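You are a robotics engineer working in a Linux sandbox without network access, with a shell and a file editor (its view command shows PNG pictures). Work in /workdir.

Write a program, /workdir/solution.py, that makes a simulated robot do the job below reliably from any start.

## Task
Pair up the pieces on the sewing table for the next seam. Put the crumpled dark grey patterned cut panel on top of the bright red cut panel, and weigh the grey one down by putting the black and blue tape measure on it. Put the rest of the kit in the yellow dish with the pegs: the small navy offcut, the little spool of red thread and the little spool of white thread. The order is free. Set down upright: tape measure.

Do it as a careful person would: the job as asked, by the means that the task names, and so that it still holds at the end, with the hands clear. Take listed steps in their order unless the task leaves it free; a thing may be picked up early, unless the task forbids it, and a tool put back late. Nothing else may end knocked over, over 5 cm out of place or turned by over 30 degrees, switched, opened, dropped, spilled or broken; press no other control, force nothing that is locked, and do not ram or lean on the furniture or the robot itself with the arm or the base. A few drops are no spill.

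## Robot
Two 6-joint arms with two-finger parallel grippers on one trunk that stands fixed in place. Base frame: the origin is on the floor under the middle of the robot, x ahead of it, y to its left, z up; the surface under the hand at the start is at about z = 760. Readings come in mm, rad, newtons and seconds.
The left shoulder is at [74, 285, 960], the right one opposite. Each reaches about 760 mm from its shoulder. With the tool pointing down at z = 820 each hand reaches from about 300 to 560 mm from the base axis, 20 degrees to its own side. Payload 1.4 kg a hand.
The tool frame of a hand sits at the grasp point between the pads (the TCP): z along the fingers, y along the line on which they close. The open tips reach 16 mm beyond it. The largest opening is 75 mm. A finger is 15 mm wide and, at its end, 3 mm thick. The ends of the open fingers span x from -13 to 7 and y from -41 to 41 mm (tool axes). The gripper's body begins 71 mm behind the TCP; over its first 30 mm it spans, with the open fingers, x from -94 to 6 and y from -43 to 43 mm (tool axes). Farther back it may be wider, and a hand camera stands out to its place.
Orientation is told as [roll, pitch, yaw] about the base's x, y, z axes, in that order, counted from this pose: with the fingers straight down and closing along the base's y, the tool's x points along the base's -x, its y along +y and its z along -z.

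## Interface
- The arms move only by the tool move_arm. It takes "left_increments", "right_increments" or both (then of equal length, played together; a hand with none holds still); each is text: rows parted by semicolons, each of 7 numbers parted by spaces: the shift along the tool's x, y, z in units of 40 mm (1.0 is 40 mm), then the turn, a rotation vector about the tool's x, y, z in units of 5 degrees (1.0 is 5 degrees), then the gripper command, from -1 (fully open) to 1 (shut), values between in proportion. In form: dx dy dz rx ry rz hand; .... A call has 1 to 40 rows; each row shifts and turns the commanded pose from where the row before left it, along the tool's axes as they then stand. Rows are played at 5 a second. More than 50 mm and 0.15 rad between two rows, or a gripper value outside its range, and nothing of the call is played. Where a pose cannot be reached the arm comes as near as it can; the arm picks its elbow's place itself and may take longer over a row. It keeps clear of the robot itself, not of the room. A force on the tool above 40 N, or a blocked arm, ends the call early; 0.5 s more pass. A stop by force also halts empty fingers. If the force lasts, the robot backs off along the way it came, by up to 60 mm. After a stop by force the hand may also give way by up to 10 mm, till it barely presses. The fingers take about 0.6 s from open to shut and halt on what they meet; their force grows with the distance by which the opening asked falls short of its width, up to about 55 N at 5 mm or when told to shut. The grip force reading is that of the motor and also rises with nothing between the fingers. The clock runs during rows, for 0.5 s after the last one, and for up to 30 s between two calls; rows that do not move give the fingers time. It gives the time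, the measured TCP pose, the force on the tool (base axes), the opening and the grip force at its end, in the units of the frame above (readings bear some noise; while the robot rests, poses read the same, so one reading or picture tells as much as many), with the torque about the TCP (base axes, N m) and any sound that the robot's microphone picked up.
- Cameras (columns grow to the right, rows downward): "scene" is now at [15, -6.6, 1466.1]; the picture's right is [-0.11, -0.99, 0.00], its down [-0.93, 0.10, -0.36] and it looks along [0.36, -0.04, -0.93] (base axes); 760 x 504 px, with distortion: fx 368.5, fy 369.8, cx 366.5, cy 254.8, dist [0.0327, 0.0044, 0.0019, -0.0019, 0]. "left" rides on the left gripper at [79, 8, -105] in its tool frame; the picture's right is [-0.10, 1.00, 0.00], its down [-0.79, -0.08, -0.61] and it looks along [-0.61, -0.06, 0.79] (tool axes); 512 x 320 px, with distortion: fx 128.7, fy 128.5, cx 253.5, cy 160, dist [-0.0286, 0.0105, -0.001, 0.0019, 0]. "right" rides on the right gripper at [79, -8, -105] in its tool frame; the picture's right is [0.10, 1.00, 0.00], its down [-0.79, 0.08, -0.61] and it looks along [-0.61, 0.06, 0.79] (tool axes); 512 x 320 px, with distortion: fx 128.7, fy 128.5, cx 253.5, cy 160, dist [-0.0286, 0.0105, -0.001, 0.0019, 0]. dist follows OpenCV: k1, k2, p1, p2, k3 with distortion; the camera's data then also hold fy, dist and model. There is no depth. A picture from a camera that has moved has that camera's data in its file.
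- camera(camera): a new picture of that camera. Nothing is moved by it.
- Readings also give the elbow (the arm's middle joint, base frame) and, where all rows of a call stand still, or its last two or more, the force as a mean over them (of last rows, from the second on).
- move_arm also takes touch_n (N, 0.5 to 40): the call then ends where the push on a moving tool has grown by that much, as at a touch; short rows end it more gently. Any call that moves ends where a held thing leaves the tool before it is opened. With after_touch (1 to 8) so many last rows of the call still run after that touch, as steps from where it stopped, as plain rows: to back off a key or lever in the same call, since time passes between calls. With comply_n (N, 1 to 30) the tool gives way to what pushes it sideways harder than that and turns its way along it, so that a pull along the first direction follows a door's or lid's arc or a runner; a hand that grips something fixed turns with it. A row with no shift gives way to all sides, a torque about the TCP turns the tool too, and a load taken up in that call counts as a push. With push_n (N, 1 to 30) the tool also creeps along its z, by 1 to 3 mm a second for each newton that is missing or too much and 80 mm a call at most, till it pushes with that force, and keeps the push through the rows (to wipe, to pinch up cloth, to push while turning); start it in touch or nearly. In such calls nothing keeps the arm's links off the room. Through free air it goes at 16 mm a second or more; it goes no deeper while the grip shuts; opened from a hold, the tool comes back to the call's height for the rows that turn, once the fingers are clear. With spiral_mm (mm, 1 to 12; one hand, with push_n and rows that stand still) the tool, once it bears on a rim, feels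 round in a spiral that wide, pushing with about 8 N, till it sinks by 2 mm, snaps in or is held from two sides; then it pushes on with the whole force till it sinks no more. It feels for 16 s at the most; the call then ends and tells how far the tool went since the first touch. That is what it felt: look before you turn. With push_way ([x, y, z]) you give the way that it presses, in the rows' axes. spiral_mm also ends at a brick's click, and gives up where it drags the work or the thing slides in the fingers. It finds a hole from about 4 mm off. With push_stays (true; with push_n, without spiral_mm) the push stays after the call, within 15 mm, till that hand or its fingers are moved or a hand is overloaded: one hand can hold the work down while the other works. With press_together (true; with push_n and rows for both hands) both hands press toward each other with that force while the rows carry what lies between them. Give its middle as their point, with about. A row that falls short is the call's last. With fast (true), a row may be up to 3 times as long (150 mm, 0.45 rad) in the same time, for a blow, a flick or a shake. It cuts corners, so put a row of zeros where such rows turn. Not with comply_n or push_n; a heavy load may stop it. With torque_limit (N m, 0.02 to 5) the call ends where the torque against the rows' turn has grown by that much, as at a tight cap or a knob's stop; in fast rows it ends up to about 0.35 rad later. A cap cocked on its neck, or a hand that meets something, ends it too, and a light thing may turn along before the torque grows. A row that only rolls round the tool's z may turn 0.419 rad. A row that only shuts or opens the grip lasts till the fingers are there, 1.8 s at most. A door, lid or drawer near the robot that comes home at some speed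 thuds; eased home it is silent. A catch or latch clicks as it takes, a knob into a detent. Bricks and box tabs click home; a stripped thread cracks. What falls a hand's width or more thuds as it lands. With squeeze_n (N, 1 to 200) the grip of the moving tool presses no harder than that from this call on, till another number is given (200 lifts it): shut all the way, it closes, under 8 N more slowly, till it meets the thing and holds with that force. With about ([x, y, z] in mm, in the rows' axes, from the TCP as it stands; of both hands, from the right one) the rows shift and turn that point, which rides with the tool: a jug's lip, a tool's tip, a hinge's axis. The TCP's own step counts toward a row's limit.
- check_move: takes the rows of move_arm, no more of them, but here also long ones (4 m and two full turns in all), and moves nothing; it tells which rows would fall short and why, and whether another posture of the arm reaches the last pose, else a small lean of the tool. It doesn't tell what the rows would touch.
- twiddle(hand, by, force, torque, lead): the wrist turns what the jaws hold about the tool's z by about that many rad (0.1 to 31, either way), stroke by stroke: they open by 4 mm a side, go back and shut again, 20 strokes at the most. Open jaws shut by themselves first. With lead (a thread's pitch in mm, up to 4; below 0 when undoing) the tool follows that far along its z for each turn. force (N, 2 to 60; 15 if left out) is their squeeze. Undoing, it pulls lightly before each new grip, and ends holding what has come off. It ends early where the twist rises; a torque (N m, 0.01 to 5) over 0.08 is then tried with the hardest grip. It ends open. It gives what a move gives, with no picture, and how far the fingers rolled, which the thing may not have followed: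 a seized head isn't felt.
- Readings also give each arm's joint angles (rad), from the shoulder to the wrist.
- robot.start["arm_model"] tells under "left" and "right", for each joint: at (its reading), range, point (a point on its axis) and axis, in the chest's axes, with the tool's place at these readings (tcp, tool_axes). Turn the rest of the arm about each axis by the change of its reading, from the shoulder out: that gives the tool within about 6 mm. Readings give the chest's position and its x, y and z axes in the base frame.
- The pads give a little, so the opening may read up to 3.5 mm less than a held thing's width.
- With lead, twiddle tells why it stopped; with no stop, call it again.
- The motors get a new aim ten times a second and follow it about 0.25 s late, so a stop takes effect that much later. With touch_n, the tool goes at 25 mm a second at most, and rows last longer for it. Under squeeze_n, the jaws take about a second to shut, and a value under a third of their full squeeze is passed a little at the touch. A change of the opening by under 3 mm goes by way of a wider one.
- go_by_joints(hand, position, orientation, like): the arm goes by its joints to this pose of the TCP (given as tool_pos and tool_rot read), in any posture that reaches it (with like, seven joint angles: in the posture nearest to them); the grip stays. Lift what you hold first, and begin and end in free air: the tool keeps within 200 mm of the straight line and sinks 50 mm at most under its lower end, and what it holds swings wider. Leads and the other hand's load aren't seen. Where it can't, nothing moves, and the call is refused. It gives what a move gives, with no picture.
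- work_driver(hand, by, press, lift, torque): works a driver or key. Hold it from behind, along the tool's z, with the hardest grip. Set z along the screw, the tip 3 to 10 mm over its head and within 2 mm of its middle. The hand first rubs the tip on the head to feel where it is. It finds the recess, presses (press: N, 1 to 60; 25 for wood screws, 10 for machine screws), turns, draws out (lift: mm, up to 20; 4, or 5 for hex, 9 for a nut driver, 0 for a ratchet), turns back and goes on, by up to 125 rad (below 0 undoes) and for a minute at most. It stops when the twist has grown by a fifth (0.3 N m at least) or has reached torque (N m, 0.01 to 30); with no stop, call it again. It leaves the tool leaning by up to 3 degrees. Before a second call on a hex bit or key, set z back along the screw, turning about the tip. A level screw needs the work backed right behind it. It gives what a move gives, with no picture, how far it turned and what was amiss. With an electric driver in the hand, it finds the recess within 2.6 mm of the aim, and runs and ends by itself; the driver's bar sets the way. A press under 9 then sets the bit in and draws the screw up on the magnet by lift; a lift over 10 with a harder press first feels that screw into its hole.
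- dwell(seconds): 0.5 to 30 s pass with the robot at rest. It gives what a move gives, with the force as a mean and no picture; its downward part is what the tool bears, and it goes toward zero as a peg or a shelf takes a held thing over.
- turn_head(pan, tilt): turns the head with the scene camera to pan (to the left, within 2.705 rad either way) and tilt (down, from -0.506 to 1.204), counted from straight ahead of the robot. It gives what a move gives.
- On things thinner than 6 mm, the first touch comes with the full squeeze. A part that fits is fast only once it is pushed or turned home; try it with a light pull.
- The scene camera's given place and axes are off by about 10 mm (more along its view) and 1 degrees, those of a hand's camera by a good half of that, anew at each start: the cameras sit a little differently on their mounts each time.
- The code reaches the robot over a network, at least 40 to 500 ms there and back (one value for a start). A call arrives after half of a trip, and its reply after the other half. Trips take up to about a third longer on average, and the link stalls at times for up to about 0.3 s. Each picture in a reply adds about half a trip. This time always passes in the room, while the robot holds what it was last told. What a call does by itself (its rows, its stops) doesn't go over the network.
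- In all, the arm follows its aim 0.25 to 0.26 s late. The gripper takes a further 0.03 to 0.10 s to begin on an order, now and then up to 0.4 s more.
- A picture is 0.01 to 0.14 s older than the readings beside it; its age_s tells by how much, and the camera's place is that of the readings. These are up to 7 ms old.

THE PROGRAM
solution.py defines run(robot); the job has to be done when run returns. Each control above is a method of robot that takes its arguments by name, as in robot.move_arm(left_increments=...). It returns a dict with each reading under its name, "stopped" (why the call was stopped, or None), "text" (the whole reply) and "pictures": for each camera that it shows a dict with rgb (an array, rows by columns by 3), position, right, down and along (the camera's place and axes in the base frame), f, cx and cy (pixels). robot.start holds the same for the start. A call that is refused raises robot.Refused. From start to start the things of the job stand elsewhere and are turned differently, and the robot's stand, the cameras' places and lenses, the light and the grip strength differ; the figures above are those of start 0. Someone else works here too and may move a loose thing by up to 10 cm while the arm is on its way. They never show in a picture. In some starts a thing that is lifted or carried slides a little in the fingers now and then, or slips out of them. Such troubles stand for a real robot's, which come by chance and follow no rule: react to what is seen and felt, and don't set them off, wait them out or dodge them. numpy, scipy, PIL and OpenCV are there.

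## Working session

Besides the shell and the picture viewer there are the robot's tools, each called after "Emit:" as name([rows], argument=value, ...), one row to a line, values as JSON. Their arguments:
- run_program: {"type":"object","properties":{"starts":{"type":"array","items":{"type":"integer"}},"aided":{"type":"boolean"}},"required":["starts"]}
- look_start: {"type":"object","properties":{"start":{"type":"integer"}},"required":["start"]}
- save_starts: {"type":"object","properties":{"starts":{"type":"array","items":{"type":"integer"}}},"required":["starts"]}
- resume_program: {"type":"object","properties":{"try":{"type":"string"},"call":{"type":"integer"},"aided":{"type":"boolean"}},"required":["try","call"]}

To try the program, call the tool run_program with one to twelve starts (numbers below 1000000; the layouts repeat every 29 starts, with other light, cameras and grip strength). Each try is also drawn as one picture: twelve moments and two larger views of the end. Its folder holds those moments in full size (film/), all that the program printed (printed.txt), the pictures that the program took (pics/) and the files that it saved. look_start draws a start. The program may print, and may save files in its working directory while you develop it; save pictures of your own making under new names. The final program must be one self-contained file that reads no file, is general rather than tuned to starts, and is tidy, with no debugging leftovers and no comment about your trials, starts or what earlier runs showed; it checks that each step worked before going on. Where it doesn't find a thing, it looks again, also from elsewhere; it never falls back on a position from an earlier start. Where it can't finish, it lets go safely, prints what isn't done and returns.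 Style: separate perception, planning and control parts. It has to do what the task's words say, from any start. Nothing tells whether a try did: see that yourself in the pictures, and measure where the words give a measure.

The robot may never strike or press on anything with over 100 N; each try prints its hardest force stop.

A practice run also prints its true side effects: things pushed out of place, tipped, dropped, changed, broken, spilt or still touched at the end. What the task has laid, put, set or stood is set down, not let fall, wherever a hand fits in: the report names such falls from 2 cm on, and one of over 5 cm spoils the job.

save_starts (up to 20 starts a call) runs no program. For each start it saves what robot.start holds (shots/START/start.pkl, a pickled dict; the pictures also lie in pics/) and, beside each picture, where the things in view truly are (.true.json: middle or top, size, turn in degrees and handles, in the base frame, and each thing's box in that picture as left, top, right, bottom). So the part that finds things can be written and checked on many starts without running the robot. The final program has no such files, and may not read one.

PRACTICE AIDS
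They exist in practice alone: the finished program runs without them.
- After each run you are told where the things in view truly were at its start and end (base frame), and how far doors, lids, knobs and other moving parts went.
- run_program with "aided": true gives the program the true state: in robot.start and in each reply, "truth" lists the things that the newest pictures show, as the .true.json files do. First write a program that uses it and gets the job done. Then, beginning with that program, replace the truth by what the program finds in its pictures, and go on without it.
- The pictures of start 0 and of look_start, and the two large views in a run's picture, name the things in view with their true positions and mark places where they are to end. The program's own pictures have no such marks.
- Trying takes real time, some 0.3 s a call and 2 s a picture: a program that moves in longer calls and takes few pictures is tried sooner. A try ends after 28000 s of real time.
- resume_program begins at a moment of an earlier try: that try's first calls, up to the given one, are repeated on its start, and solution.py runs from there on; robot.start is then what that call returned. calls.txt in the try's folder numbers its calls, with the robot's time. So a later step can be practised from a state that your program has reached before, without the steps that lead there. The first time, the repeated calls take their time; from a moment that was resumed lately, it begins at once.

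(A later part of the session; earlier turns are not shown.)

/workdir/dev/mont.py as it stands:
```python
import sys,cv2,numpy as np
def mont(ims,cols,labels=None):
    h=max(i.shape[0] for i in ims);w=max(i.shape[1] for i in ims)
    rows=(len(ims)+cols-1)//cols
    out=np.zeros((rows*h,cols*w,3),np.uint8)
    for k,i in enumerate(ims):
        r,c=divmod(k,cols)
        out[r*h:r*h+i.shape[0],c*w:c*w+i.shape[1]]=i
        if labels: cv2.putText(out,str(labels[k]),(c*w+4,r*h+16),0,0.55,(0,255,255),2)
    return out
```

View /workdir/view/m0.png

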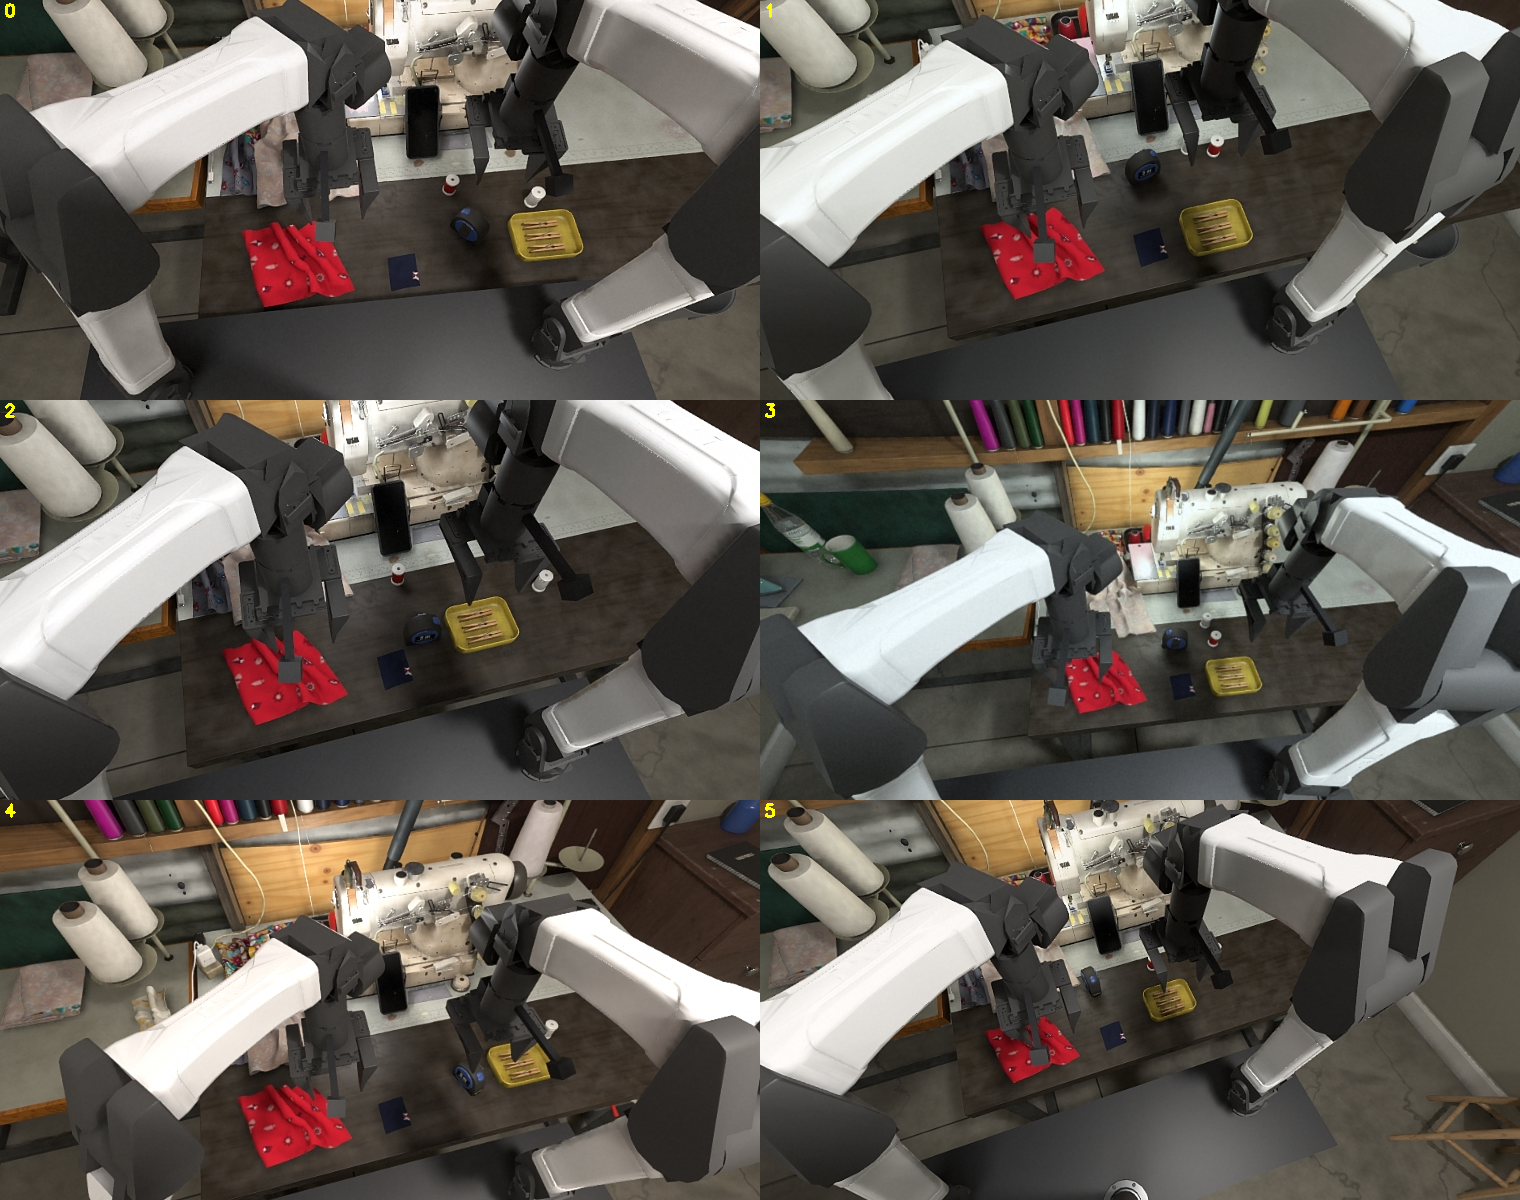

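View /workdir/view/m1.png

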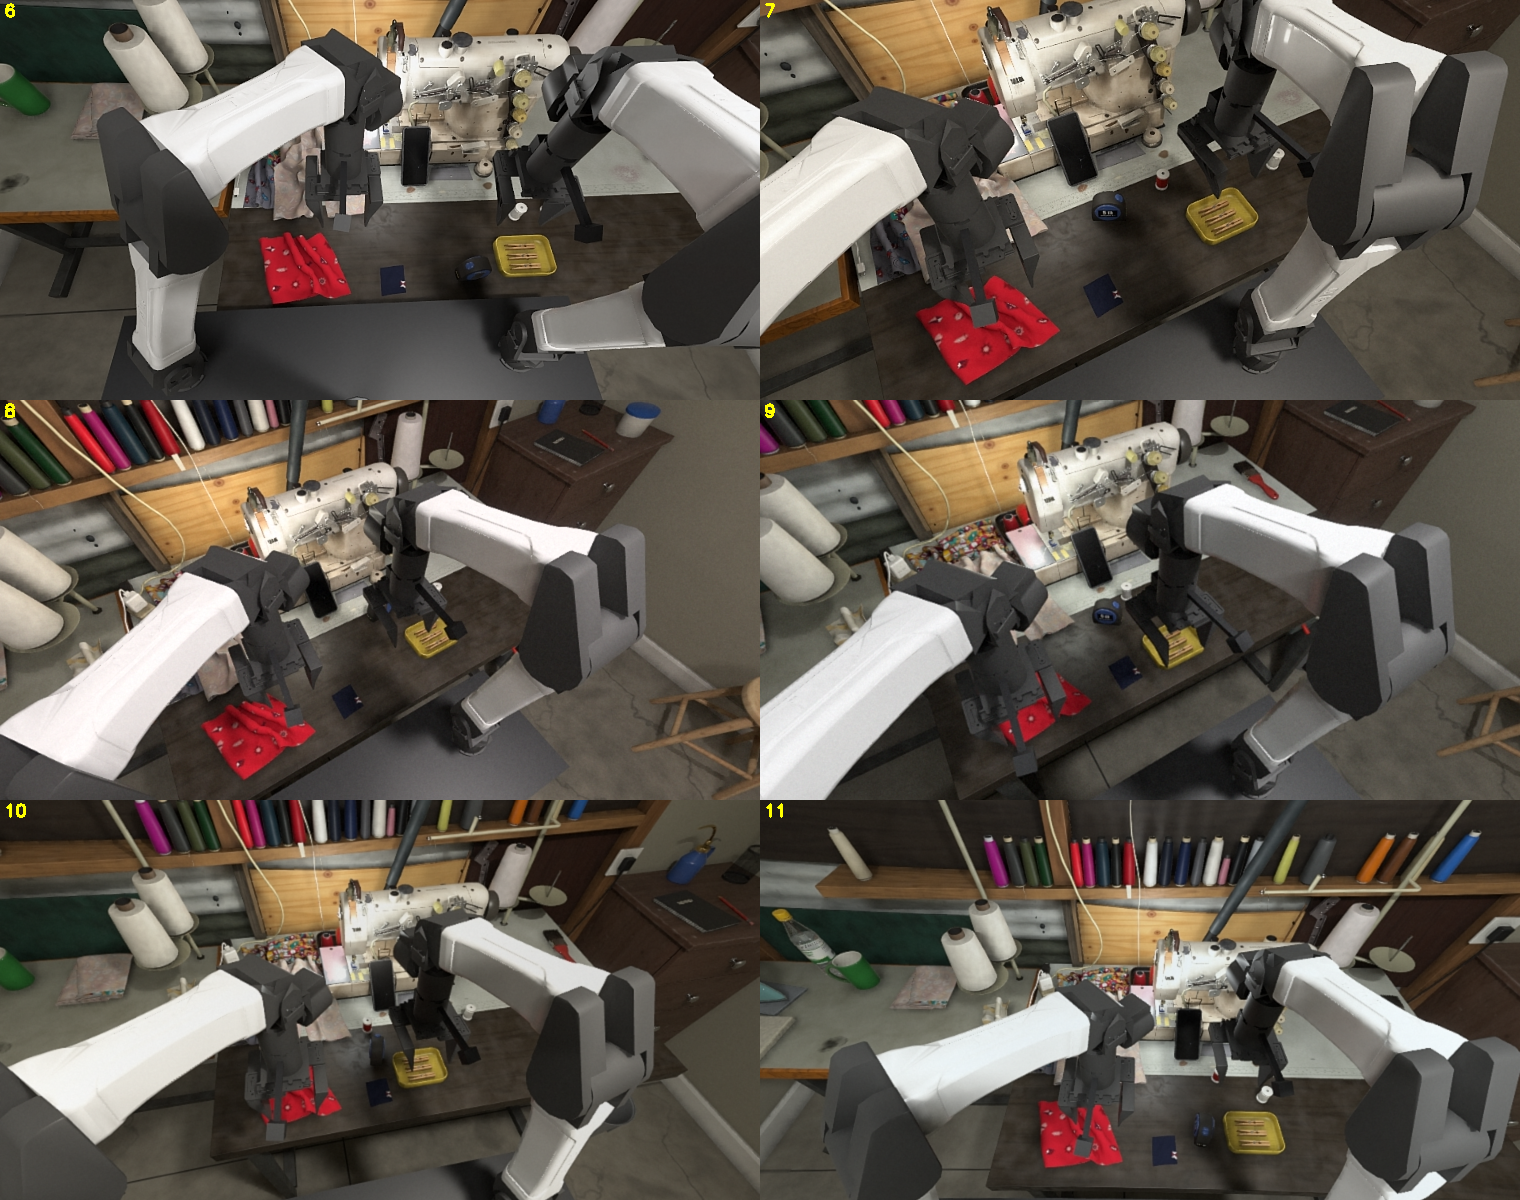

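Emit:
save_starts(starts=[20,21,22,23,24,25,26,27,28,29,46,58])

```text
shots/20: start.pkl, pics/000_scene.true.json, pics/000_right.true.json, pics/000_left.true.json
shots/21: start.pkl, pics/000_scene.true.json, pics/000_right.true.json, pics/000_left.true.json
shots/22: start.pkl, pics/000_scene.true.json, pics/000_right.true.json, pics/000_left.true.json
shots/23: start.pkl, pics/000_scene.true.json, pics/000_right.true.json, pics/000_left.true.json
shots/24: start.pkl, pics/000_scene.true.json, pics/000_right.true.json, pics/000_left.true.json
shots/25: start.pkl, pics/000_scene.true.json, pics/000_right.true.json, pics/000_left.true.json
shots/26: start.pkl, pics/000_scene.true.json, pics/000_right.true.json, pics/000_left.true.json
shots/27: start.pkl, pics/000_scene.true.json, pics/000_right.true.json, pics/000_left.true.json
shots/28: start.pkl, pics/000_scene.true.json, pics/000_right.true.json, pics/000_left.true.json
shots/29: start.pkl, pics/000_scene.true.json, pics/000_right.true.json, pics/000_left.true.json
shots/46: start.pkl, pics/000_scene.true.json, pics/000_right.true.json, pics/000_left.true.json
shots/58: start.pkl, pics/000_scene.true.json, pics/000_right.true.json, pics/000_left.true.json
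```

Emit:
look_start(start=17)

```text
clock: 0.0
left_tool_pos: [318.2, 329.4, 976.3]
left_tool_rot: [0.005, 0.0, -0.008]
left_wrist_force: [-0.1, 0.1, -0.4]
left_wrist_torque: [-0.02, -0.02, -0.04]
left_gripper_width: 75.1
left_gripper_force: 0.1
left_joint angles: [-0.093, 0.119, 0.0, 1.714, 1.307, 1.576, -0.101]
left_elbow: [111.2, 305.2, 1222.1]
right_tool_pos: [271.2, -14.0, 976.7]
right_tool_rot: [0.003, 0.003, 0.005]
right_wrist_force: [-0.6, -0.5, 0.0]
right_wrist_torque: [-0.01, -0.02, -0.01]
right_gripper_width: 75.1
right_gripper_force: 0.0
right_joint angles: [0.84, 0.438, 0.0, 1.302, 1.401, 1.566, 0.836]
right_elbow: [148.1, -202.1, 1198.9]
chest position: [-0.0, 0.1, 959.9]
chest axes: [[1.0, 0.0, 0.0], [0.0, 1.0, 0.0], [0.0, 0.0, 1.0]]
head pan, tilt: [0.473, 1.054]
pictures: runs/003_start17/pics/000_scene.png, runs/003_start17/pics/000_right.png, runs/003_start17/pics/000_left.png
```

```bash
cd /workdir; python3 -c "
import sys;sys.path.insert(0,'dev')
from mont import *
import json,pickle
r=[17,46,20,21,22,23]
cv2.imwrite(f'view/m0.png',mont([cv2.imread(f'shots/{i}/pics/000_scene.png')[:440] for i in r],2,list(r)))
for i in [20, 21, 22, 23, 24, 25, 26, 27, 28, 29, 46, 58]:
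    s=pickle.load(open(f'shots/{i}/start.pkl','rb'))
    print(i,s['left_tool_pos'],s['right_tool_pos'],s['head pan, tilt'])
    T={}
    for c in ['scene','left','right']:
        for t in json.load(open(f'shots/{i}/pics/000_{c}.true.json'))['things']:
            T[(t['name'],tuple(t['centre']))]=t
    o=''
    for (n,c),t in T.items():
        if n in ('grey cut panel','red cut panel','tape measure','navy offcut','peg dish','thread spool'):
            o+=f' {n[:5]} {c[0]:.0f},{c[1]:.0f} {t.get(\"yaw\",\"\")}|'
    print('   ',o)
import glob
for i in sorted(int(p.split('/')[1]) for p in glob.glob('shots/*')):
    s=pickle.load(open(f'shots/{i}/start.pkl','rb'))
    print(i,[(p['f'],p['cx'],p['cy'],p['rgb'].shape[:2],p['dist'][0]) for p in s['pictures'].values()][:2])
" | sed 's/np.float64//g'
```

```text
20 [272.9, 21.9, 977.4] [323.5, -322.9, 976.6] [-0.325, 0.946]
     grey  632,181 | red c 382,80 | tape  493,-183 33.0| navy  340,-143 | peg d 385,-310 -90.0| threa 535,-384 -30.0| threa 458,-429 48.0|
21 [342.1, 328.2, 975.8] [270.5, -29.4, 977.2] [0.283, 1.164]
     grey  283,540 | red c 179,291 | tape  435,100 -33.0| navy  307,104 | peg d 525,-51 -45.0| threa 613,43 -171.0| threa 711,-97 -148.0|
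22 [271.8, 29.2, 999.7] [324.0, -265.2, 976.6] [-0.094, 1.114]
     grey  582,181 | red c 332,80 | tape  498,-148 131.0| navy  290,-143 | peg d 297,-280 -90.0| threa 496,-296 126.0| threa 423,-289 -69.0|
23 [266.5, -52.8, 978.3] [317.2, -378.9, 1003.9] [-0.38, 1.192]
     grey  532,181 | red c 282,80 | tape  341,-249 136.0| navy  240,-143 | peg d 285,-433 -90.0| threa 440,-413 -5.0| threa 318,-561 32.0|
24 [269.4, -16.5, 980.5] [291.2, -327.6, 976.1] [-0.44, 1.201]
     grey  582,181 | red c 332,80 | tape  330,-269 -89.0| navy  290,-143 | peg d 335,-407 -90.0| threa 421,-408 71.0| threa 378,-558 -113.0|
25 [316.6, 103.2, 976.9] [309.4, -244.2, 976.3] [-0.227, 1.138]
     grey  582,281 | red c 332,180 | tape  359,-126 64.0| navy  290,-43 | peg d 335,-260 -90.0| threa 434,-238 -17.0| threa 407,-420 -139.0|
26 [271.6, 35.2, 976.9] [270.2, -288.0, 975.7] [-0.384, 1.098]
     grey  582,181 | red c 332,80 | tape  377,-192 -175.0| navy  290,-143 | peg d 335,-323 -90.0| threa 493,-261 -66.0| threa 401,-492 -52.0|
27 [272.6, -7.3, 978.2] [308.7, -245.4, 976.4] [-0.14, 0.946]
     grey  632,181 | red c 382,80 | tape  399,-281 75.0| navy  340,-143 | peg d 385,-413 -90.0| threa 486,-259 -157.0| threa 473,-404 39.0|
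28 [263.4, 68.9, 977.0] [301.2, -257.4, 1025.7] [-0.295, 1.201]
     grey  532,231 | red c 282,130 | tape  332,-103 65.0| navy  240,-93 | peg d 285,-285 -90.0| threa 425,-271 -35.0| threa 369,-372 0.0|
29 [271.8, -2.2, 978.2] [276.4, -282.3, 975.7] [-0.312, 1.201]
     grey  532,231 | red c 282,130 | tape  314,-238 39.0| navy  240,-93 | peg d 285,-389 -90.0| threa 418,-219 118.0| threa 370,-389 -26.0|
46 [311.9, 242.7, 1016.8] [269.3, -47.7, 976.2] [0.258, 1.194]
     grey  318,504 | red c 214,256 | tape  514,165 -76.0| navy  342,69 | peg d 538,-64 -45.0| threa 483,87 113.0| threa 627,-157 102.0|
58 [271.1, 35.0, 977.3] [305.2, -250.8, 975.8] [-0.485, 1.066]
     grey  532,231 | red c 282,130 | tape  314,-238 39.0| navy  240,-93 | peg d 285,-389 -90.0| threa 418,-219 118.0| threa 370,-389 -26.0|
0 [(368.5, 366.5, 254.8, (504, 760), (0.0327)), (128.7, 253.5, 160.0, (320, 512), (-0.0286))]
1 [(386.5, 366.5, 254.8, (504, 760), (0.0327)), (128.7, 253.5, 160.0, (320, 512), (-0.0286))]
2 [(387.3, 366.5, 254.8, (504, 760), (0.0327)), (128.7, 253.5, 160.0, (320, 512), (-0.0286))]
3 [(283.1, 366.5, 254.8, (504, 760), (0.0327)), (128.7, 253.5, 160.0, (320, 512), (-0.0286))]
4 [(360.9, 366.5, 254.8, (504, 760), (0.0327)), (128.7, 253.5, 160.0, (320, 512), (-0.0286))]
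5 [(286.1, 366.5, 254.8, (504, 760), (0.0327)), (128.7, 253.5, 160.0, (320, 512), (-0.0286))]
6 [(304.3, 366.5, 254.8, (504, 760), (0.0327)), (128.7, 253.5, 160.0, (320, 512), (-0.0286))]
7 [(396.3, 366.5, 254.8, (504, 760), (0.0327)), (128.7, 253.5, 160.0, (320, 512), (-0.0286))]
8 [(305.5, 366.5, 254.8, (504, 760), (0.0327)), (128.7, 253.5, 160.0, (320, 512), (-0.0286))]
9 [(356.3, 366.5, 254.8, (504, 760), (0.0327)), (128.7, 253.5, 160.0, (320, 512), (-0.0286))]
10 [(316.8, 366.5, 254.8, (504, 760), (0.0327)), (128.7, 253.5, 160.0, (320, 512), (-0.0286))]
11 [(308.7, 366.5, 254.8, (504, 760), (0.0327)), (128.7, 253.5, 160.0, (320, 512), (-0.0286))]
12 [(335.5, 366.5, 254.8, (504, 760), (0.0327)), (128.7, 253.5, 160.0, (320, 512), (-0.0286))]
13 [(285.3, 366.5, 254.8, (504, 760), (0.0327)), (128.7, 253.5, 160.0, (320, 512), (-0.0286))]
14 [(353.4, 366.5, 254.8, (504, 760), (0.0327)), (128.7, 253.5, 160.0, (320, 512), (-0.0286))]
15 [(360.9, 366.5, 254.8, (504, 760), (0.0327)), (128.7, 253.5, 160.0, (320, 512), (-0.0286))]
16 [(308.3, 366.5, 254.8, (504, 760), (0.0327)), (128.7, 253.5, 160.0, (320, 512), (-0.0286))]
17 [(332.4, 366.5, 254.8, (504, 760), (0.0327)), (128.7, 253.5, 160.0, (320, 512), (-0.0286))]
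18 [(352.0, 366.5, 254.8, (504, 760), (0.0327)), (128.7, 253.5, 160.0, (320, 512), (-0.0286))]
19 [(384.8, 366.5, 254.8, (504, 760), (0.0327)), (128.7, 253.5, 160.0, (320, 512), (-0.0286))]
20 [(357.9, 366.5, 254.8, (504, 760), (0.0327)), (128.7, 253.5, 160.0, (320, 512), (-0.0286))]
21 [(389.4, 366.5, 254.8, (504, 760), (0.0327)), (128.7, 253.5, 160.0, (320, 512), (-0.0286))]
22 [(373.8, 366.5, 254.8, (504, 760), (0.0327)), (128.7, 253.5, 160.0, (320, 512), (-0.0286))]
23 [(396.7, 366.5, 254.8, (504, 760), (0.0327)), (128.7, 253.5, 160.0, (320, 512), (-0.0286))]
24 [(378.1, 366.5, 254.8, (504, 760), (0.0327)), (128.7, 253.5, 160.0, (320, 512), (-0.0286))]
25 [(349.4, 366.5, 254.8, (504, 760), (0.0327)), (128.7, 253.5, 160.0, (320, 512), (-0.0286))]
26 [(305.5, 366.5, 254.8, (504, 760), (0.0327)), (128.7, 253.5, 160.0, (320, 512), (-0.0286))]
27 [(287.9, 366.5, 254.8, (504, 760), (0.0327)), (128.7, 253.5, 160.0, (320, 512), (-0.0286))]
28 [(320.8, 366.5, 254.8, (504, 760), (0.0327)), (128.7, 253.5, 160.0, (320, 512), (-0.0286))]
29 [(294.4, 366.5, 254.8, (504, 760), (0.0327)), (128.7, 253.5, 160.0, (320, 512), (-0.0286))]
46 [(398.2, 366.5, 254.8, (504, 760), (0.0327)), (128.7, 253.5, 160.0, (320, 512), (-0.0286))]
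58 [(278.6, 366.5, 254.8, (504, 760), (0.0327)), (128.7, 253.5, 160.0, (320, 512), (-0.0286))]
```

View /workdir/view/m0.png

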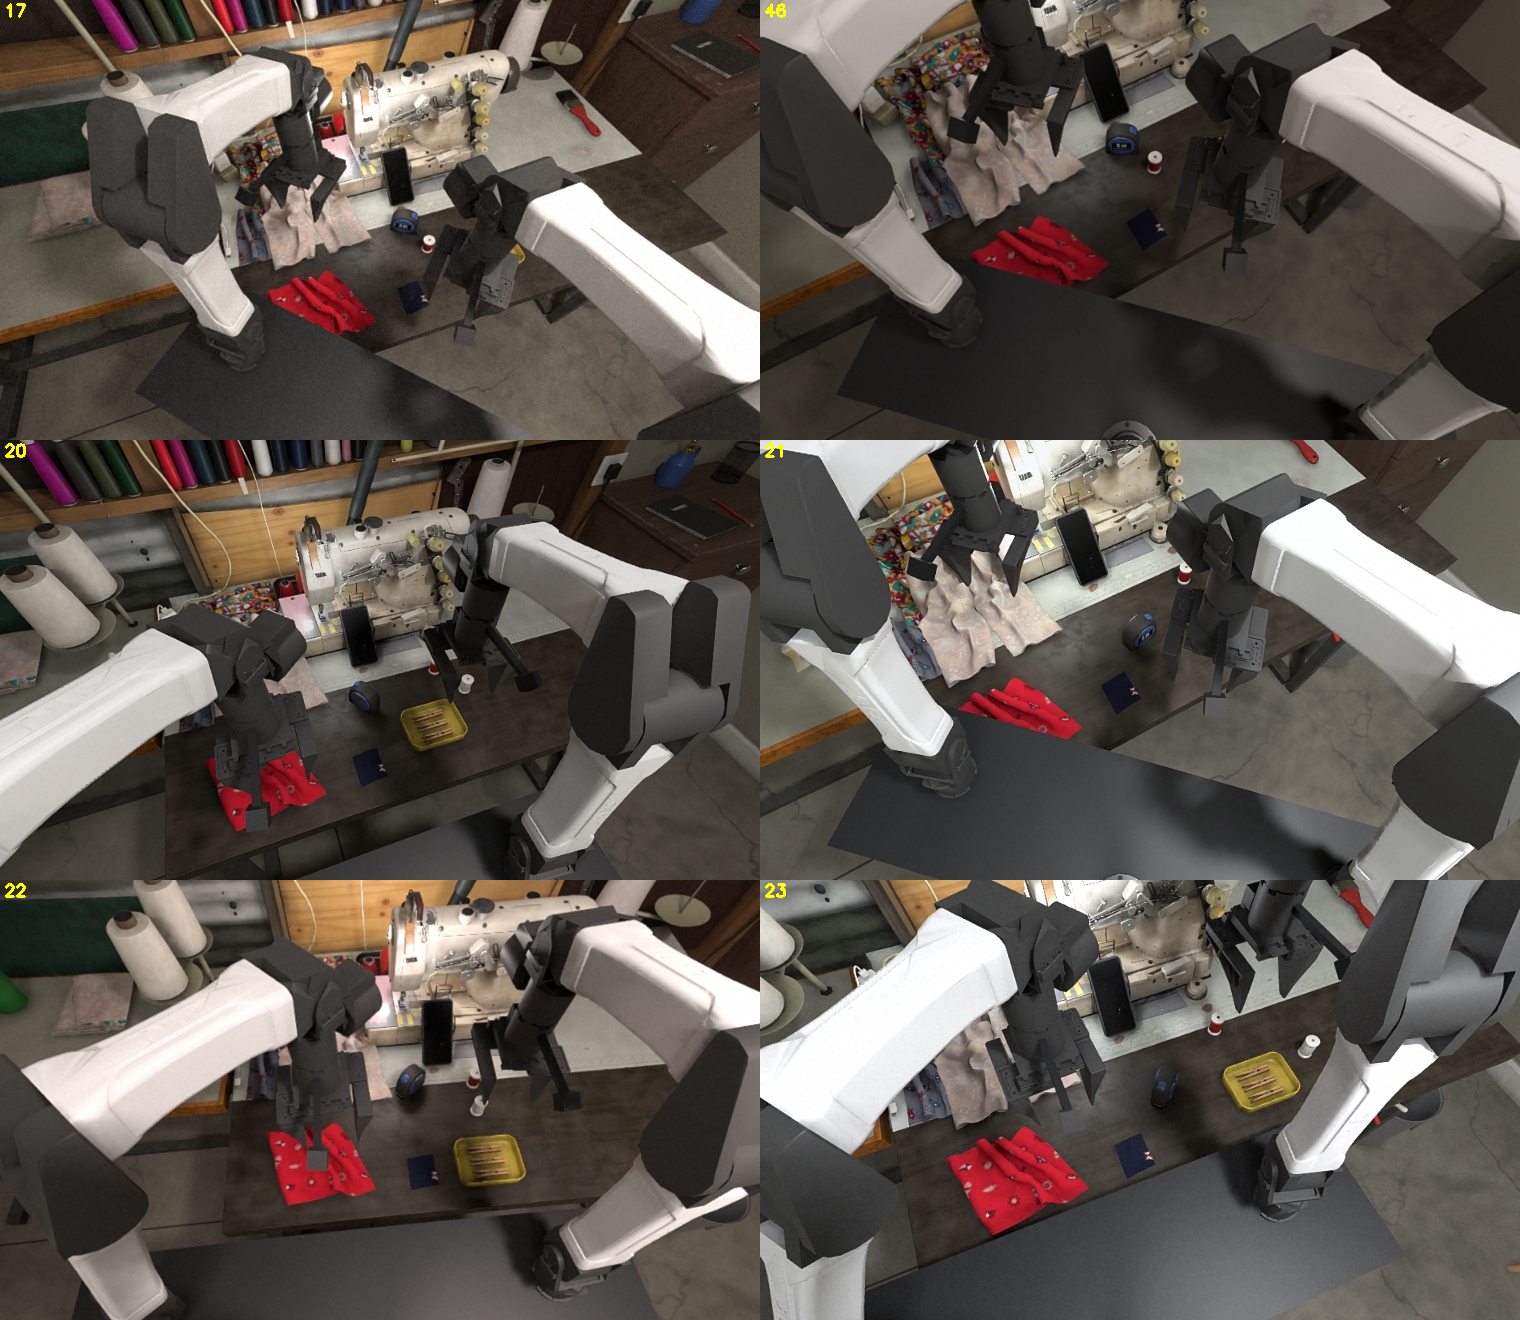

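```bash
cd /workdir; cat > dev/base.py <<'E'
import numpy as np, pickle, time, cv2
from scipy.spatial.transform import Rotation as Rot
np.set_printoptions(precision=1,suppress=True,linewidth=160)
DOWN=np.diag([-1.,1.,-1.])
def rmat(rpy): return Rot.from_euler('xyz',rpy).as_matrix()@DOWN
def ori(yaw,lean=0.,roll=0.):
    return Rot.from_euler('ZYX',[yaw,-lean,roll],degrees=True).as_matrix()@DOWN
class Log:
    def __init__(s,robot): s.r=robot; s.start=robot.start; s.log=[('start',{},robot.start)]; s.last=robot.start
    def __getattr__(s,n):
        f=getattr(s.r,n)
        if n=='Refused': return f
        def g(**k):
            o=f(**k); s.log.append((n,k,o))
            if 'left_tool_pos' in o: s.last=o
            return o
        return g
    def save(s): pickle.dump([(n,k,dict(o)) for n,k,o in s.log],open('log.pkl','wb'))
class Arm:
    def __init__(s,r,h):
        s.r=r;s.h=h;s.p=s.pos();s.R=s.rot();s.g=-1.
    def pos(s): return np.array(s.r.last[s.h+'_tool_pos'])
    def rot(s): return rmat(s.r.last[s.h+'_tool_rot'])
    def force(s): return np.array(s.r.last[s.h+'_wrist_force'])
    def width(s): return s.r.last[s.h+'_gripper_width']
    def rows(s,p,R=None,step=35.,hold=0):
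        p=np.array(p,float); R=s.R if R is None else R
        rv=Rot.from_matrix(s.R.T@R).as_rotvec()
        n=int(max(1,np.ceil(np.linalg.norm(p-s.p)/step),np.ceil(np.linalg.norm(rv)/0.13)))
        d=(p-s.p)/n; dR=Rot.from_rotvec(rv/n).as_matrix(); out=[]
        for i in range(n):
            out.append([*(s.R.T@d/40),*(np.degrees(rv/n)/5),s.g]); s.R=s.R@dR
        s.p=p
        return out+[[0]*6+[s.g]]*hold
    def play(s,rows,**k):
        for i in range(0,len(rows),40):
            o=s.r.move_arm(**{s.h+'_increments':txt(rows[i:i+40])},**k)
            s.rep(o)
            if o['stopped']: break
        return o
    def rep(s,o):
        print(f"{o['clock']:.1f}",s.h,'cmd',s.p,'err',s.pos()-s.p,np.degrees(Rot.from_matrix(s.rot()@s.R.T).as_rotvec()),'F',s.force(),'w',s.width(),o[s.h+'_gripper_force'],o['stopped'] or '')
    def go(s,p,R=None,step=35.,hold=0,**k): return s.play(s.rows(p,R,step,hold),**k)
    def grip(s,mm,n=1,**k):
        s.g=1-2*mm/75; return s.play([[0]*6+[s.g]]*n,**k)
def txt(rows): return '; '.join(' '.join(f'{v:.5f}' for v in r) for r in rows)
def park(r,L,R):
    rows={}
    for a,sg in ((L,1),(R,-1)):
        b=np.array([60,300*sg]); d=a.p[:2]-b; a0=np.arctan2(d[1],d[0]); r0=np.hypot(*d); z0=a.p[2]
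        y0=np.arctan2(-a.R[1,0],-a.R[0,0])
        out=[]
        for t in np.linspace(0,1,21)[1:]:
            an=a0+(sg*1.35-a0)*t; rr=r0+(220-r0)*min(1,t*2)
            out+=a.rows([*(b+rr*np.array([np.cos(an),np.sin(an)])),z0+(980-z0)*t],ori(np.degrees(y0+(sg*1.35-y0)*t)),step=49)
        rows[a.h]=out
    n=max(map(len,rows.values()))
    o=r.move_arm(**{h+'_increments':txt(v+[[0]*6+[v[-1][6]]]*(n-len(v))) for h,v in rows.items()})
    L.rep(o);R.rep(o);return o
E
cat > dev/e1.py <<'E'
def run(robot):
    r=Log(robot)
    try:
        L=Arm(r,'left');R=Arm(r,'right')
        o=park(r,L,R); print(o['text'],o.keys(),o['pictures'].keys())
        o=r.turn_head(pan=0,tilt=1.05)
        o=r.camera(camera='scene'); print(o['text'],o.keys())
        T={t['name']:t for t in o['truth']}
        r.camera(camera='left')
        print(r.check_move(left_increments='-20 0 0 0 0 0 -1'))
        for i in range(3): R.go(R.p)
        R.go([300,-350,950],ori(0))
        c=np.array(T['peg dish']['centre'])
        R.go(c+[0,0,100]); r.camera(camera='right')
        R.go(c+[0,0,45]); r.camera(camera='right'); r.camera(camera='scene')
        R.grip(0); r.camera(camera='right')
        R.grip(30); r.camera(camera='right')
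        R.go(c+[0,0,150])
        L.go([320,330,950],ori(0))
        c=np.array(T['grey cut panel']['centre'])
        L.go(c+[0,0,130],ori(0,10)); r.camera(camera='left')
        L.go(c+[0,0,60]); r.camera(camera='left'); r.camera(camera='scene')
    finally: r.save()
E
cat dev/base.py dev/e1.py > solution.py
```

```text
(no output)
```

Emit:
run_program(starts=[0], aided=true)

```text
start 0: the program ran to its end; ended at 27 s after 25 calls; force stops 0; side effects: none; picture: runs/004_start0/film.png
truly, at the start (base frame, mm): grey cut panel middle [532.0, 231.0, 769.0], its own corners [[455.0, 282.0, 760.0], [450.0, 180.0, 760.0], [603.0, 184.0, 760.0], [615.0, 265.0, 761.0]], 59% lying open; red cut panel middle [282.0, 130.0, 770.0], its own corners [[197.0, 183.0, 760.0], [213.0, 7.0, 760.0], [373.0, 79.0, 761.0], [366.0, 212.0, 760.0]], 55% lying open; tape measure middle [314.0, -238.0, 793.0], turned 39.0 degrees; navy offcut middle [240.0, -93.0, 762.0], its own corners [[202.0, -64.0, 760.0], [208.0, -123.0, 762.0], [277.0, -123.0, 760.0], [271.0, -65.0, 767.0]], 100% lying open; peg dish middle [285.0, -389.0, 772.0], turned -90.0 degrees; thread spool middle [418.0, -219.0, 781.0], turned 118.0 degrees; thread spool middle [370.0, -389.0, 781.0], turned -26.0 degrees; clothes peg middle [311.0, -389.0, 769.0], turned -90.0 degrees; clothes peg middle [285.0, -389.0, 769.0], turned -90.0 degrees; clothes peg middle [259.0, -389.0, 769.0], turned -90.0 degrees; left needle tension knob middle [558.0, -353.0, 1031.0], turned to 90.0 degrees (shut 0.0, open 180.0); middle needle tension knob middle [558.0, -375.0, 979.0], turned to 90.0 degrees (shut 0.0, open 180.0); right needle tension knob middle [564.0, -395.0, 936.0], turned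 to 90.0 degrees (shut 0.0, open 180.0); phone middle [555.0, -174.0, 818.0], turned 90.0 degrees; spreader tension knob middle [563.0, -408.0, 889.0], turned to 90.0 degrees (shut 0.0, open 180.0); looper cover door middle [576.0, -296.0, 812.0], turned to -0.0 degrees (shut 0.0, open 80.0)
truly, at the end (base frame, mm): grey cut panel middle [532.0, 231.0, 769.0], its own corners [[455.0, 282.0, 760.0], [450.0, 180.0, 760.0], [603.0, 184.0, 760.0], [615.0, 265.0, 761.0]], 59% lying open; red cut panel middle [282.0, 130.0, 770.0], its own corners [[197.0, 183.0, 760.0], [213.0, 7.0, 760.0], [373.0, 79.0, 761.0], [366.0, 212.0, 760.0]], 55% lying open; tape measure middle [314.0, -238.0, 793.0], turned 39.0 degrees; navy offcut middle [240.0, -93.0, 762.0], its own corners [[202.0, -64.0, 760.0], [208.0, -123.0, 762.0], [277.0, -123.0, 760.0], [271.0, -65.0, 767.0]], 100% lying open; peg dish middle [285.0, -389.0, 772.0], turned -90.0 degrees; thread spool middle [418.0, -219.0, 781.0], turned 118.0 degrees; thread spool middle [370.0, -389.0, 781.0], turned -26.0 degrees; phone connector middle [503.0, 301.0, 763.0], turned -90.0 degrees; small printed cut panel middle [635.0, 157.0, 768.0], its own corners [[566.0, 211.0, 791.0], [552.0, 106.0, 760.0], [705.0, 114.0, 761.0], [706.0, 237.0, 773.0]], 60% lying open; charging cable middle [658.0, 300.0, 799.0]; clothes peg middle [285.0, -389.0, 769.0], turned -90.0 degrees; clothes peg middle [259.0, -389.0, 769.0], turned -90.0 degrees; clothes peg middle [311.0, -389.0, 769.0], turned -90.0 degrees; pair of shorts middle [590.0, 86.0, 773.0], its own corners (two of the hem, then the upper outer ends) [[413.0, 200.0, 762.0], [426.0, -55.0, 763.0], [760.0, 22.0, 792.0], [762.0, 174.0, 778.0]], the middle of its top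 edge [757.0, 96.0, 768.0], 67% lying open; mottled offcut middle [654.0, 412.0, 772.0], its own corners [[589.0, 445.0, 760.0], [587.0, 376.0, 766.0], [707.0, 376.0, 795.0], [709.0, 472.0, 762.0]], 54% lying open; narrow printed cut panel middle [681.0, 59.0, 770.0], its own corners [[603.0, 132.0, 769.0], [630.0, -12.0, 785.0], [755.0, 11.0, 791.0], [732.0, 117.0, 783.0]], 56% lying open
truly, parts that move: left needle tension knob turns from 0 (shut) to 180 (open) degrees: 90 at the start, 90 to 90 on the way, 90 at the end; middle needle tension knob turns from 0 (shut) to 180 (open) degrees: 90 at the start, 90 to 90 on the way, 90 at the end; right needle tension knob turns from 0 (shut) to 180 (open) degrees: 90 at the start, 90 to 90 on the way, 90 at the end; spreader tension knob turns from 0 (shut) to 180 (open) degrees: 90 at the start, 90 to 90 on the way, 90 at the end; looper cover door turns from 0 (shut) to 80 (open) degrees: -0 at the start, -0 to -0 on the way, -0 at the end; motor switch turns from 0 (shut) to 44 (open) degrees: -0 at the start, -0 to -0 on the way, -0 at the end; looper tension knob turns from 0 (shut) to 180 (open) degrees: 90 at the start, 90 to 90 on the way, 90 at the end
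2.0, -64.0, 760.0], [208.0, -123.0, 762.0]], 'top_z': 767.0, 'own_corners': [[202.0, -64.0, 760.0], [208.0, -123.0, 762.0], [277.0, -123.0, 760.0], [271.0, -65.0, 767.0]], 'lies_open': 1.0}, {'name': 'peg dish', 'centre': [285.0, -389.0, 772.0], 'size': [130.0, 100.0, 25.0], 'yaw': -90.0, 'tilt': 0, 'foot_top_z': [760.0, 785.0]}, {'name': 'thread spool', 'centre': [418.0, -219.0, 781.0], 'size': [28.0, 28.0, 43.0], 'yaw': 118.0, 'tilt': 0, 'foot_top_z': [760.0, 803.0]}, {'name': 'thread spool', 'centre': [370.0, -389.0, 781.0], 'size': [28.0, 28.0, 43.0], 'yaw': -26.0, 'tilt': 0, 'foot_top_z': [760.0, 803.0]}, {'name': 'clothes peg', 'centre': [259.0, -389.0, 769.0], 'size': [72.0, 12.0, 10.0], 'yaw': -90.0, 'tilt': 0, 'foot_top_z': [764.0, 774.0]}, {'name': 'clothes peg', 'centre': [285.0, -389.0, 769.0], 'size': [72.0, 12.0, 10.0], 'yaw': -90.0, 'tilt': 0, 'foot_top_z': [764.0, 774.0]}, {'name': 'clothes peg', 'centre': [311.0, -389.0, 769.0], 'size': [72.0, 12.0, 10.0], 'yaw': -90.0, 'tilt': 0, 'foot_top_z': [764.0, 774.0]}, {'name': 'motor switch', 'centre': [155.0, -632.0, 670.0], 'handles': [[148.0, -632.0, 667.0]], 'moves': 'turns', 'axis': [0.0, 1.0, 0.0], 'pivot': [168.0, -632.0, 675.0], 'now': -0.0, 'shut_open': [0.0, 44.0]}], 'pictures': {}}
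7.5 right cmd [ 108.2 -514.7  980. ] err [ 0.9  2.  -1. ] [-0.   0.1  0.1] F [ 0.8  3.  -0.6] w 74.9 0.0 
8.4 right cmd [ 108.2 -514.7  980. ] err [ 0.9  1.9 -0.9] [-0.   0.1  0.1] F [ 0.   2.4 -1.5] w 74.9 0.1 
9.2 right cmd [ 108.2 -514.7  980. ] err [ 0.9  1.9 -0.9] [-0.   0.1  0.1] F [-0.8  3.7 -2. ] w 74.9 0.0 
12.1 right cmd [ 300. -350.  950.] err [-2.9 -1.  -0.8] [ 0.3  0.3 -0.6] F [-4.1  0.1 -0.8] w 74.9 0.0 
13.4 right cmd [ 285. -389.  872.] err [1.5 0.7 2.6] [-0.  -0.3 -0.2] F [0.4 0.3 2.5] w 74.9 0.1 
15.0 right cmd [ 285. -389.  817.] err [ 3.1 -0.3  2.7] [-0.1 -0.4 -0.2] F [-0.3  0.7  2.8] w 74.9 0.0 
16.8 right cmd [ 285. -389.  817.] err [1.8 0.4 1.7] [-0.  -0.2 -0.1] F [-0.9  0.   1.3] w 0.0 42.1 
18.1 right cmd [ 285. -389.  817.] err [0.7 0.3 0.6] [ 0.1 -0.2 -0.2] F [1.  0.3 1. ] w 30.0 0.1 
19.7 right cmd [ 285. -389.  922.] err [-0.8  0.4 -4.1] [ 0.2  0.3 -0.2] F [ 1.6 -0.4 -2.7] w 30.0 0.0 
22.6 left cmd [320. 330. 950.] err [-3.   0.4 -0.1] [-0.   0.1  0.6] F [-7.4  0.6 -4.3] w 74.9 0.0 
24.6 left cmd [532. 231. 899.] err [-1.9  1.6  3.6] [-0.3 -0.2 -0.2] F [-13.6   2.   -3. ] w 74.9 0.1 
25.9 left cmd [532. 231. 829.] err [0.7 1.5 7.2] [-0.3 -0.5 -0.3] F [ 4.3 -0.3  2.5] w 74.9 0.1
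```

```bash
cd /workdir; ls runs/004_start0 runs/004_start0/pics; cut -c1-400 runs/004_start0/printed.txt | head -50; cut -c1-150 runs/004_start0/calls.txt | head -8
```

```text
runs/004_start0:
calls.txt
film
film.png
log.pkl
pics
printed.txt
solution.py

runs/004_start0/pics:
000_left.json
000_left.png
000_right.json
000_right.png
000_scene.json
000_scene.png
004_scene.json
004_scene.png
005_left.json
005_left.png
013_right.json
013_right.png
015_right.json
015_right.png
016_scene.json
016_scene.png
018_right.json
018_right.png
020_right.json
020_right.png
025_left.json
025_left.png
027_left.json
027_left.png
028_scene.json
028_scene.png
4.6 left cmd [108.2 514.7 980. ] err [ 1.  -1.1 -0.4] [ 0.   0.2 -0.1] F [ 1.5 -2.  -2. ] w 74.9 0.1 
4.6 right cmd [ 108.2 -514.7  980. ] err [ 1.   2.  -1.1] [-0.   0.1  0.1] F [ 1.4  2.9 -0.2] w 74.9 0.0 
clock: 4.6
left_tool_pos: [109.2, 513.6, 979.6]
left_tool_rot: [0.003, 0.0, 1.349]
left_wrist_force: [1.5, -2.0, -2.0]
left_wrist_torque: [0.06, 0.01, 0.08]
left_gripper_width: 74.9
left_gripper_force: 0.1
left_joint angles: [-1.344, -0.033, 0.0, 1.861, 1.316, 1.574, 0.007]
left_elbow: [63.1, 311.1, 1224.1]
right_tool_pos: [109.2, -512.7, 978.9]
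right_tool_rot: [-0.002, 0.0, -1.349]
right_wrist_force: [1.4, 2.9, -0.2]
right_wrist_torque: [0.06, 0.01, -0.07]
right_gripper_width: 74.9
right_gripper_force: 0.0
right_joint angles: [-1.344, -0.037, 0.0, 1.868, 1.312, 1.573, 0.005]
right_elbow: [62.1, -310.1, 1224.2]
left joints allow a turn about the tool's z of: [2.094, -2.094]
right joints allow a turn about the tool's z of: [2.094, -2.094]
chest position: [-0.2, 0.0, 960.0]
chest axes: [[1.0, 0.0, 0.0], [0.0, 1.0, 0.0], [0.0, 0.0, 1.0]]
head pan, tilt: [-0.106, 1.201] dict_keys(['stopped', 'text', 'clock', 'left_tool_pos', 'left_tool_rot', 'left_wrist_force', 'left_wrist_torque', 'left_gripper_width', 'left_gripper_force', 'left_joint angles', 'left_elbow', 'right_tool_pos', 'right_tool_rot', 'right_wrist_force', 'right_wrist_torque', 'right_gripper_width', 'right_gripper_force', 'right_joint angles', 'right_elbow', "left joints 
taken dict_keys(['stopped', 'text', 'taken', 'truth', 'pictures'])
{'stopped': None, 'text': 'left hand would fall short: row 1 (row 1: joint 4 at its end (1 is at the shoulder); short by 632.0 mm and 0.0 rad; no clear posture reaches the last pose from here)', 'left hand would fall short': 'row 1 (row 1: joint 4 at its end (1 is at the shoulder); short by 632.0 mm and 0.0 rad; no clear posture reaches the last pose from here)', 'truth': [{'name': 'grey cut panel
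7.5 right cmd [ 108.2 -514.7  980. ] err [ 0.9  2.  -1. ] [-0.   0.1  0.1] F [ 0.8  3.  -0.6] w 74.9 0.0 
8.4 right cmd [ 108.2 -514.7  980. ] err [ 0.9  1.9 -0.9] [-0.   0.1  0.1] F [ 0.   2.4 -1.5] w 74.9 0.1 
9.2 right cmd [ 108.2 -514.7  980. ] err [ 0.9  1.9 -0.9] [-0.   0.1  0.1] F [-0.8  3.7 -2. ] w 74.9 0.0 
12.1 right cmd [ 300. -350.  950.] err [-2.9 -1.  -0.8] [ 0.3  0.3 -0.6] F [-4.1  0.1 -0.8] w 74.9 0.0 
13.4 right cmd [ 285. -389.  872.] err [1.5 0.7 2.6] [-0.  -0.3 -0.2] F [0.4 0.3 2.5] w 74.9 0.1 
15.0 right cmd [ 285. -389.  817.] err [ 3.1 -0.3  2.7] [-0.1 -0.4 -0.2] F [-0.3  0.7  2.8] w 74.9 0.0 
16.8 right cmd [ 285. -389.  817.] err [1.8 0.4 1.7] [-0.  -0.2 -0.1] F [-0.9  0.   1.3] w 0.0 42.1 
18.1 right cmd [ 285. -389.  817.] err [0.7 0.3 0.6] [ 0.1 -0.2 -0.2] F [1.  0.3 1. ] w 30.0 0.1 
19.7 right cmd [ 285. -389.  922.] err [-0.8  0.4 -4.1] [ 0.2  0.3 -0.2] F [ 1.6 -0.4 -2.7] w 30.0 0.0 
22.6 left cmd [320. 330. 950.] err [-3.   0.4 -0.1] [-0.   0.1  0.6] F [-7.4  0.6 -4.3] w 74.9 0.0 
24.6 left cmd [532. 231. 899.] err [-1.9  1.6  3.6] [-0.3 -0.2 -0.2] F [-13.6   2.   -3. ] w 74.9 0.1 
25.9 left cmd [532. 231. 829.] err [0.7 1.5 7.2] [-0.3 -0.5 -0.3] F [ 4.3 -0.3  2.5] w 74.9 0.1 
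1 4.6 s move_arm
2 5.9 s turn_head
3 6.1 s camera
4 6.4 s camera
5 6.6 s check_move
6 7.5 s move_arm
7 8.4 s move_arm
8 9.2 s move_arm
```

View /workdir/runs/004_start0/film.png

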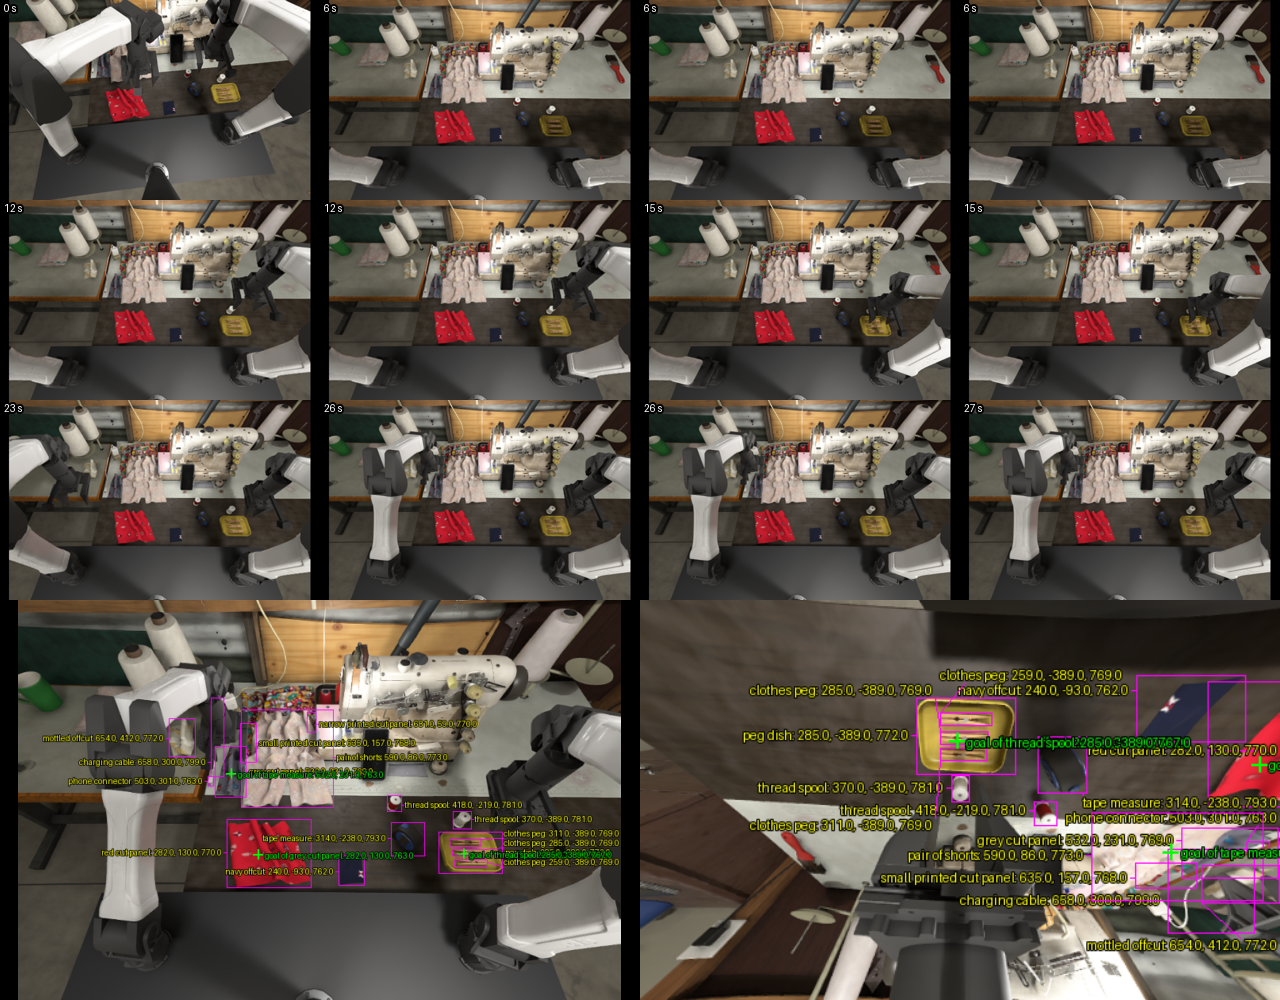

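```bash
cd /workdir; cat > dev/util.py <<'E'
import sys,cv2,pickle,glob,json,numpy as np
sys.path.insert(0,'/workdir/dev');sys.path.insert(0,'/workdir')
from mont import mont
from scipy.spatial.transform import Rotation as Rot
np.set_printoptions(precision=1,suppress=True,linewidth=170)
def load(run):
    if isinstance(run,int): run=glob.glob(f'/workdir/runs/{run:03d}_*')[0]
    return pickle.load(open(run+'/log.pkl','rb'))
def pics(log,cam=None):
    out=[];last=None
    for i,(n,k,o) in enumerate(log):
        if 'left_tool_pos' in o: last=o
        for c,p in o.get('pictures',{}).items():
            if n!='start' and (cam is None or c in cam): out.append((i,c,p,o.get('truth'),last))
    return out
def bgr(p,s=1): 
    i=np.ascontiguousarray(p['rgb'][...,::-1])
    return cv2.resize(i,None,fx=s,fy=s,interpolation=cv2.INTER_CUBIC) if s!=1 else i
def proj(p,P):
    P=np.asarray(P,float);R=np.array([p['right'],p['down'],p['along']]);q=(P-p['position'])@R.T
    x=q[...,0]/q[...,2];y=q[...,1]/q[...,2];k1,k2,p1,p2,k3=p['dist'];r=x*x+y*y;d=1+k1*r+k2*r*r
    return np.stack([p['f']*(x*d+2*p1*x*y+p2*(r+2*x*x))+p['cx'],p['fy']*(y*d+p1*(r+2*y*y)+2*p2*x*y)+p['cy']],-1)
def top(p,z=760,xr=(850,100),yr=(700,-750),res=1.):
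    X,Y=np.meshgrid(np.arange(xr[0],xr[1],-res),np.arange(yr[0],yr[1],-res),indexing='ij')
    u=proj(p,np.stack([X,Y,X*0+z],-1)).astype(np.float32)
    return cv2.remap(bgr(p),u[...,0],u[...,1],cv2.INTER_CUBIC)
E
python3 -c "
from dev.util import *
L=load(4);P=pics(L)
print([(i,c,n) for (i,c,*_) in P for n in [L[i][0]]])
cv2.imwrite('view/a.png',top(P[0][2]))
cv2.imwrite('view/b.png',mont([bgr(p,1.5) for i,c,p,*_ in P if c!='scene'][1:],2))
"
```

```text
[(3, 'scene', 'camera'), (4, 'left', 'camera'), (11, 'right', 'camera'), (13, 'right', 'camera'), (14, 'scene', 'camera'), (16, 'right', 'camera'), (18, 'right', 'camera'), (22, 'left', 'camera'), (24, 'left', 'camera'), (25, 'scene', 'camera')]
```

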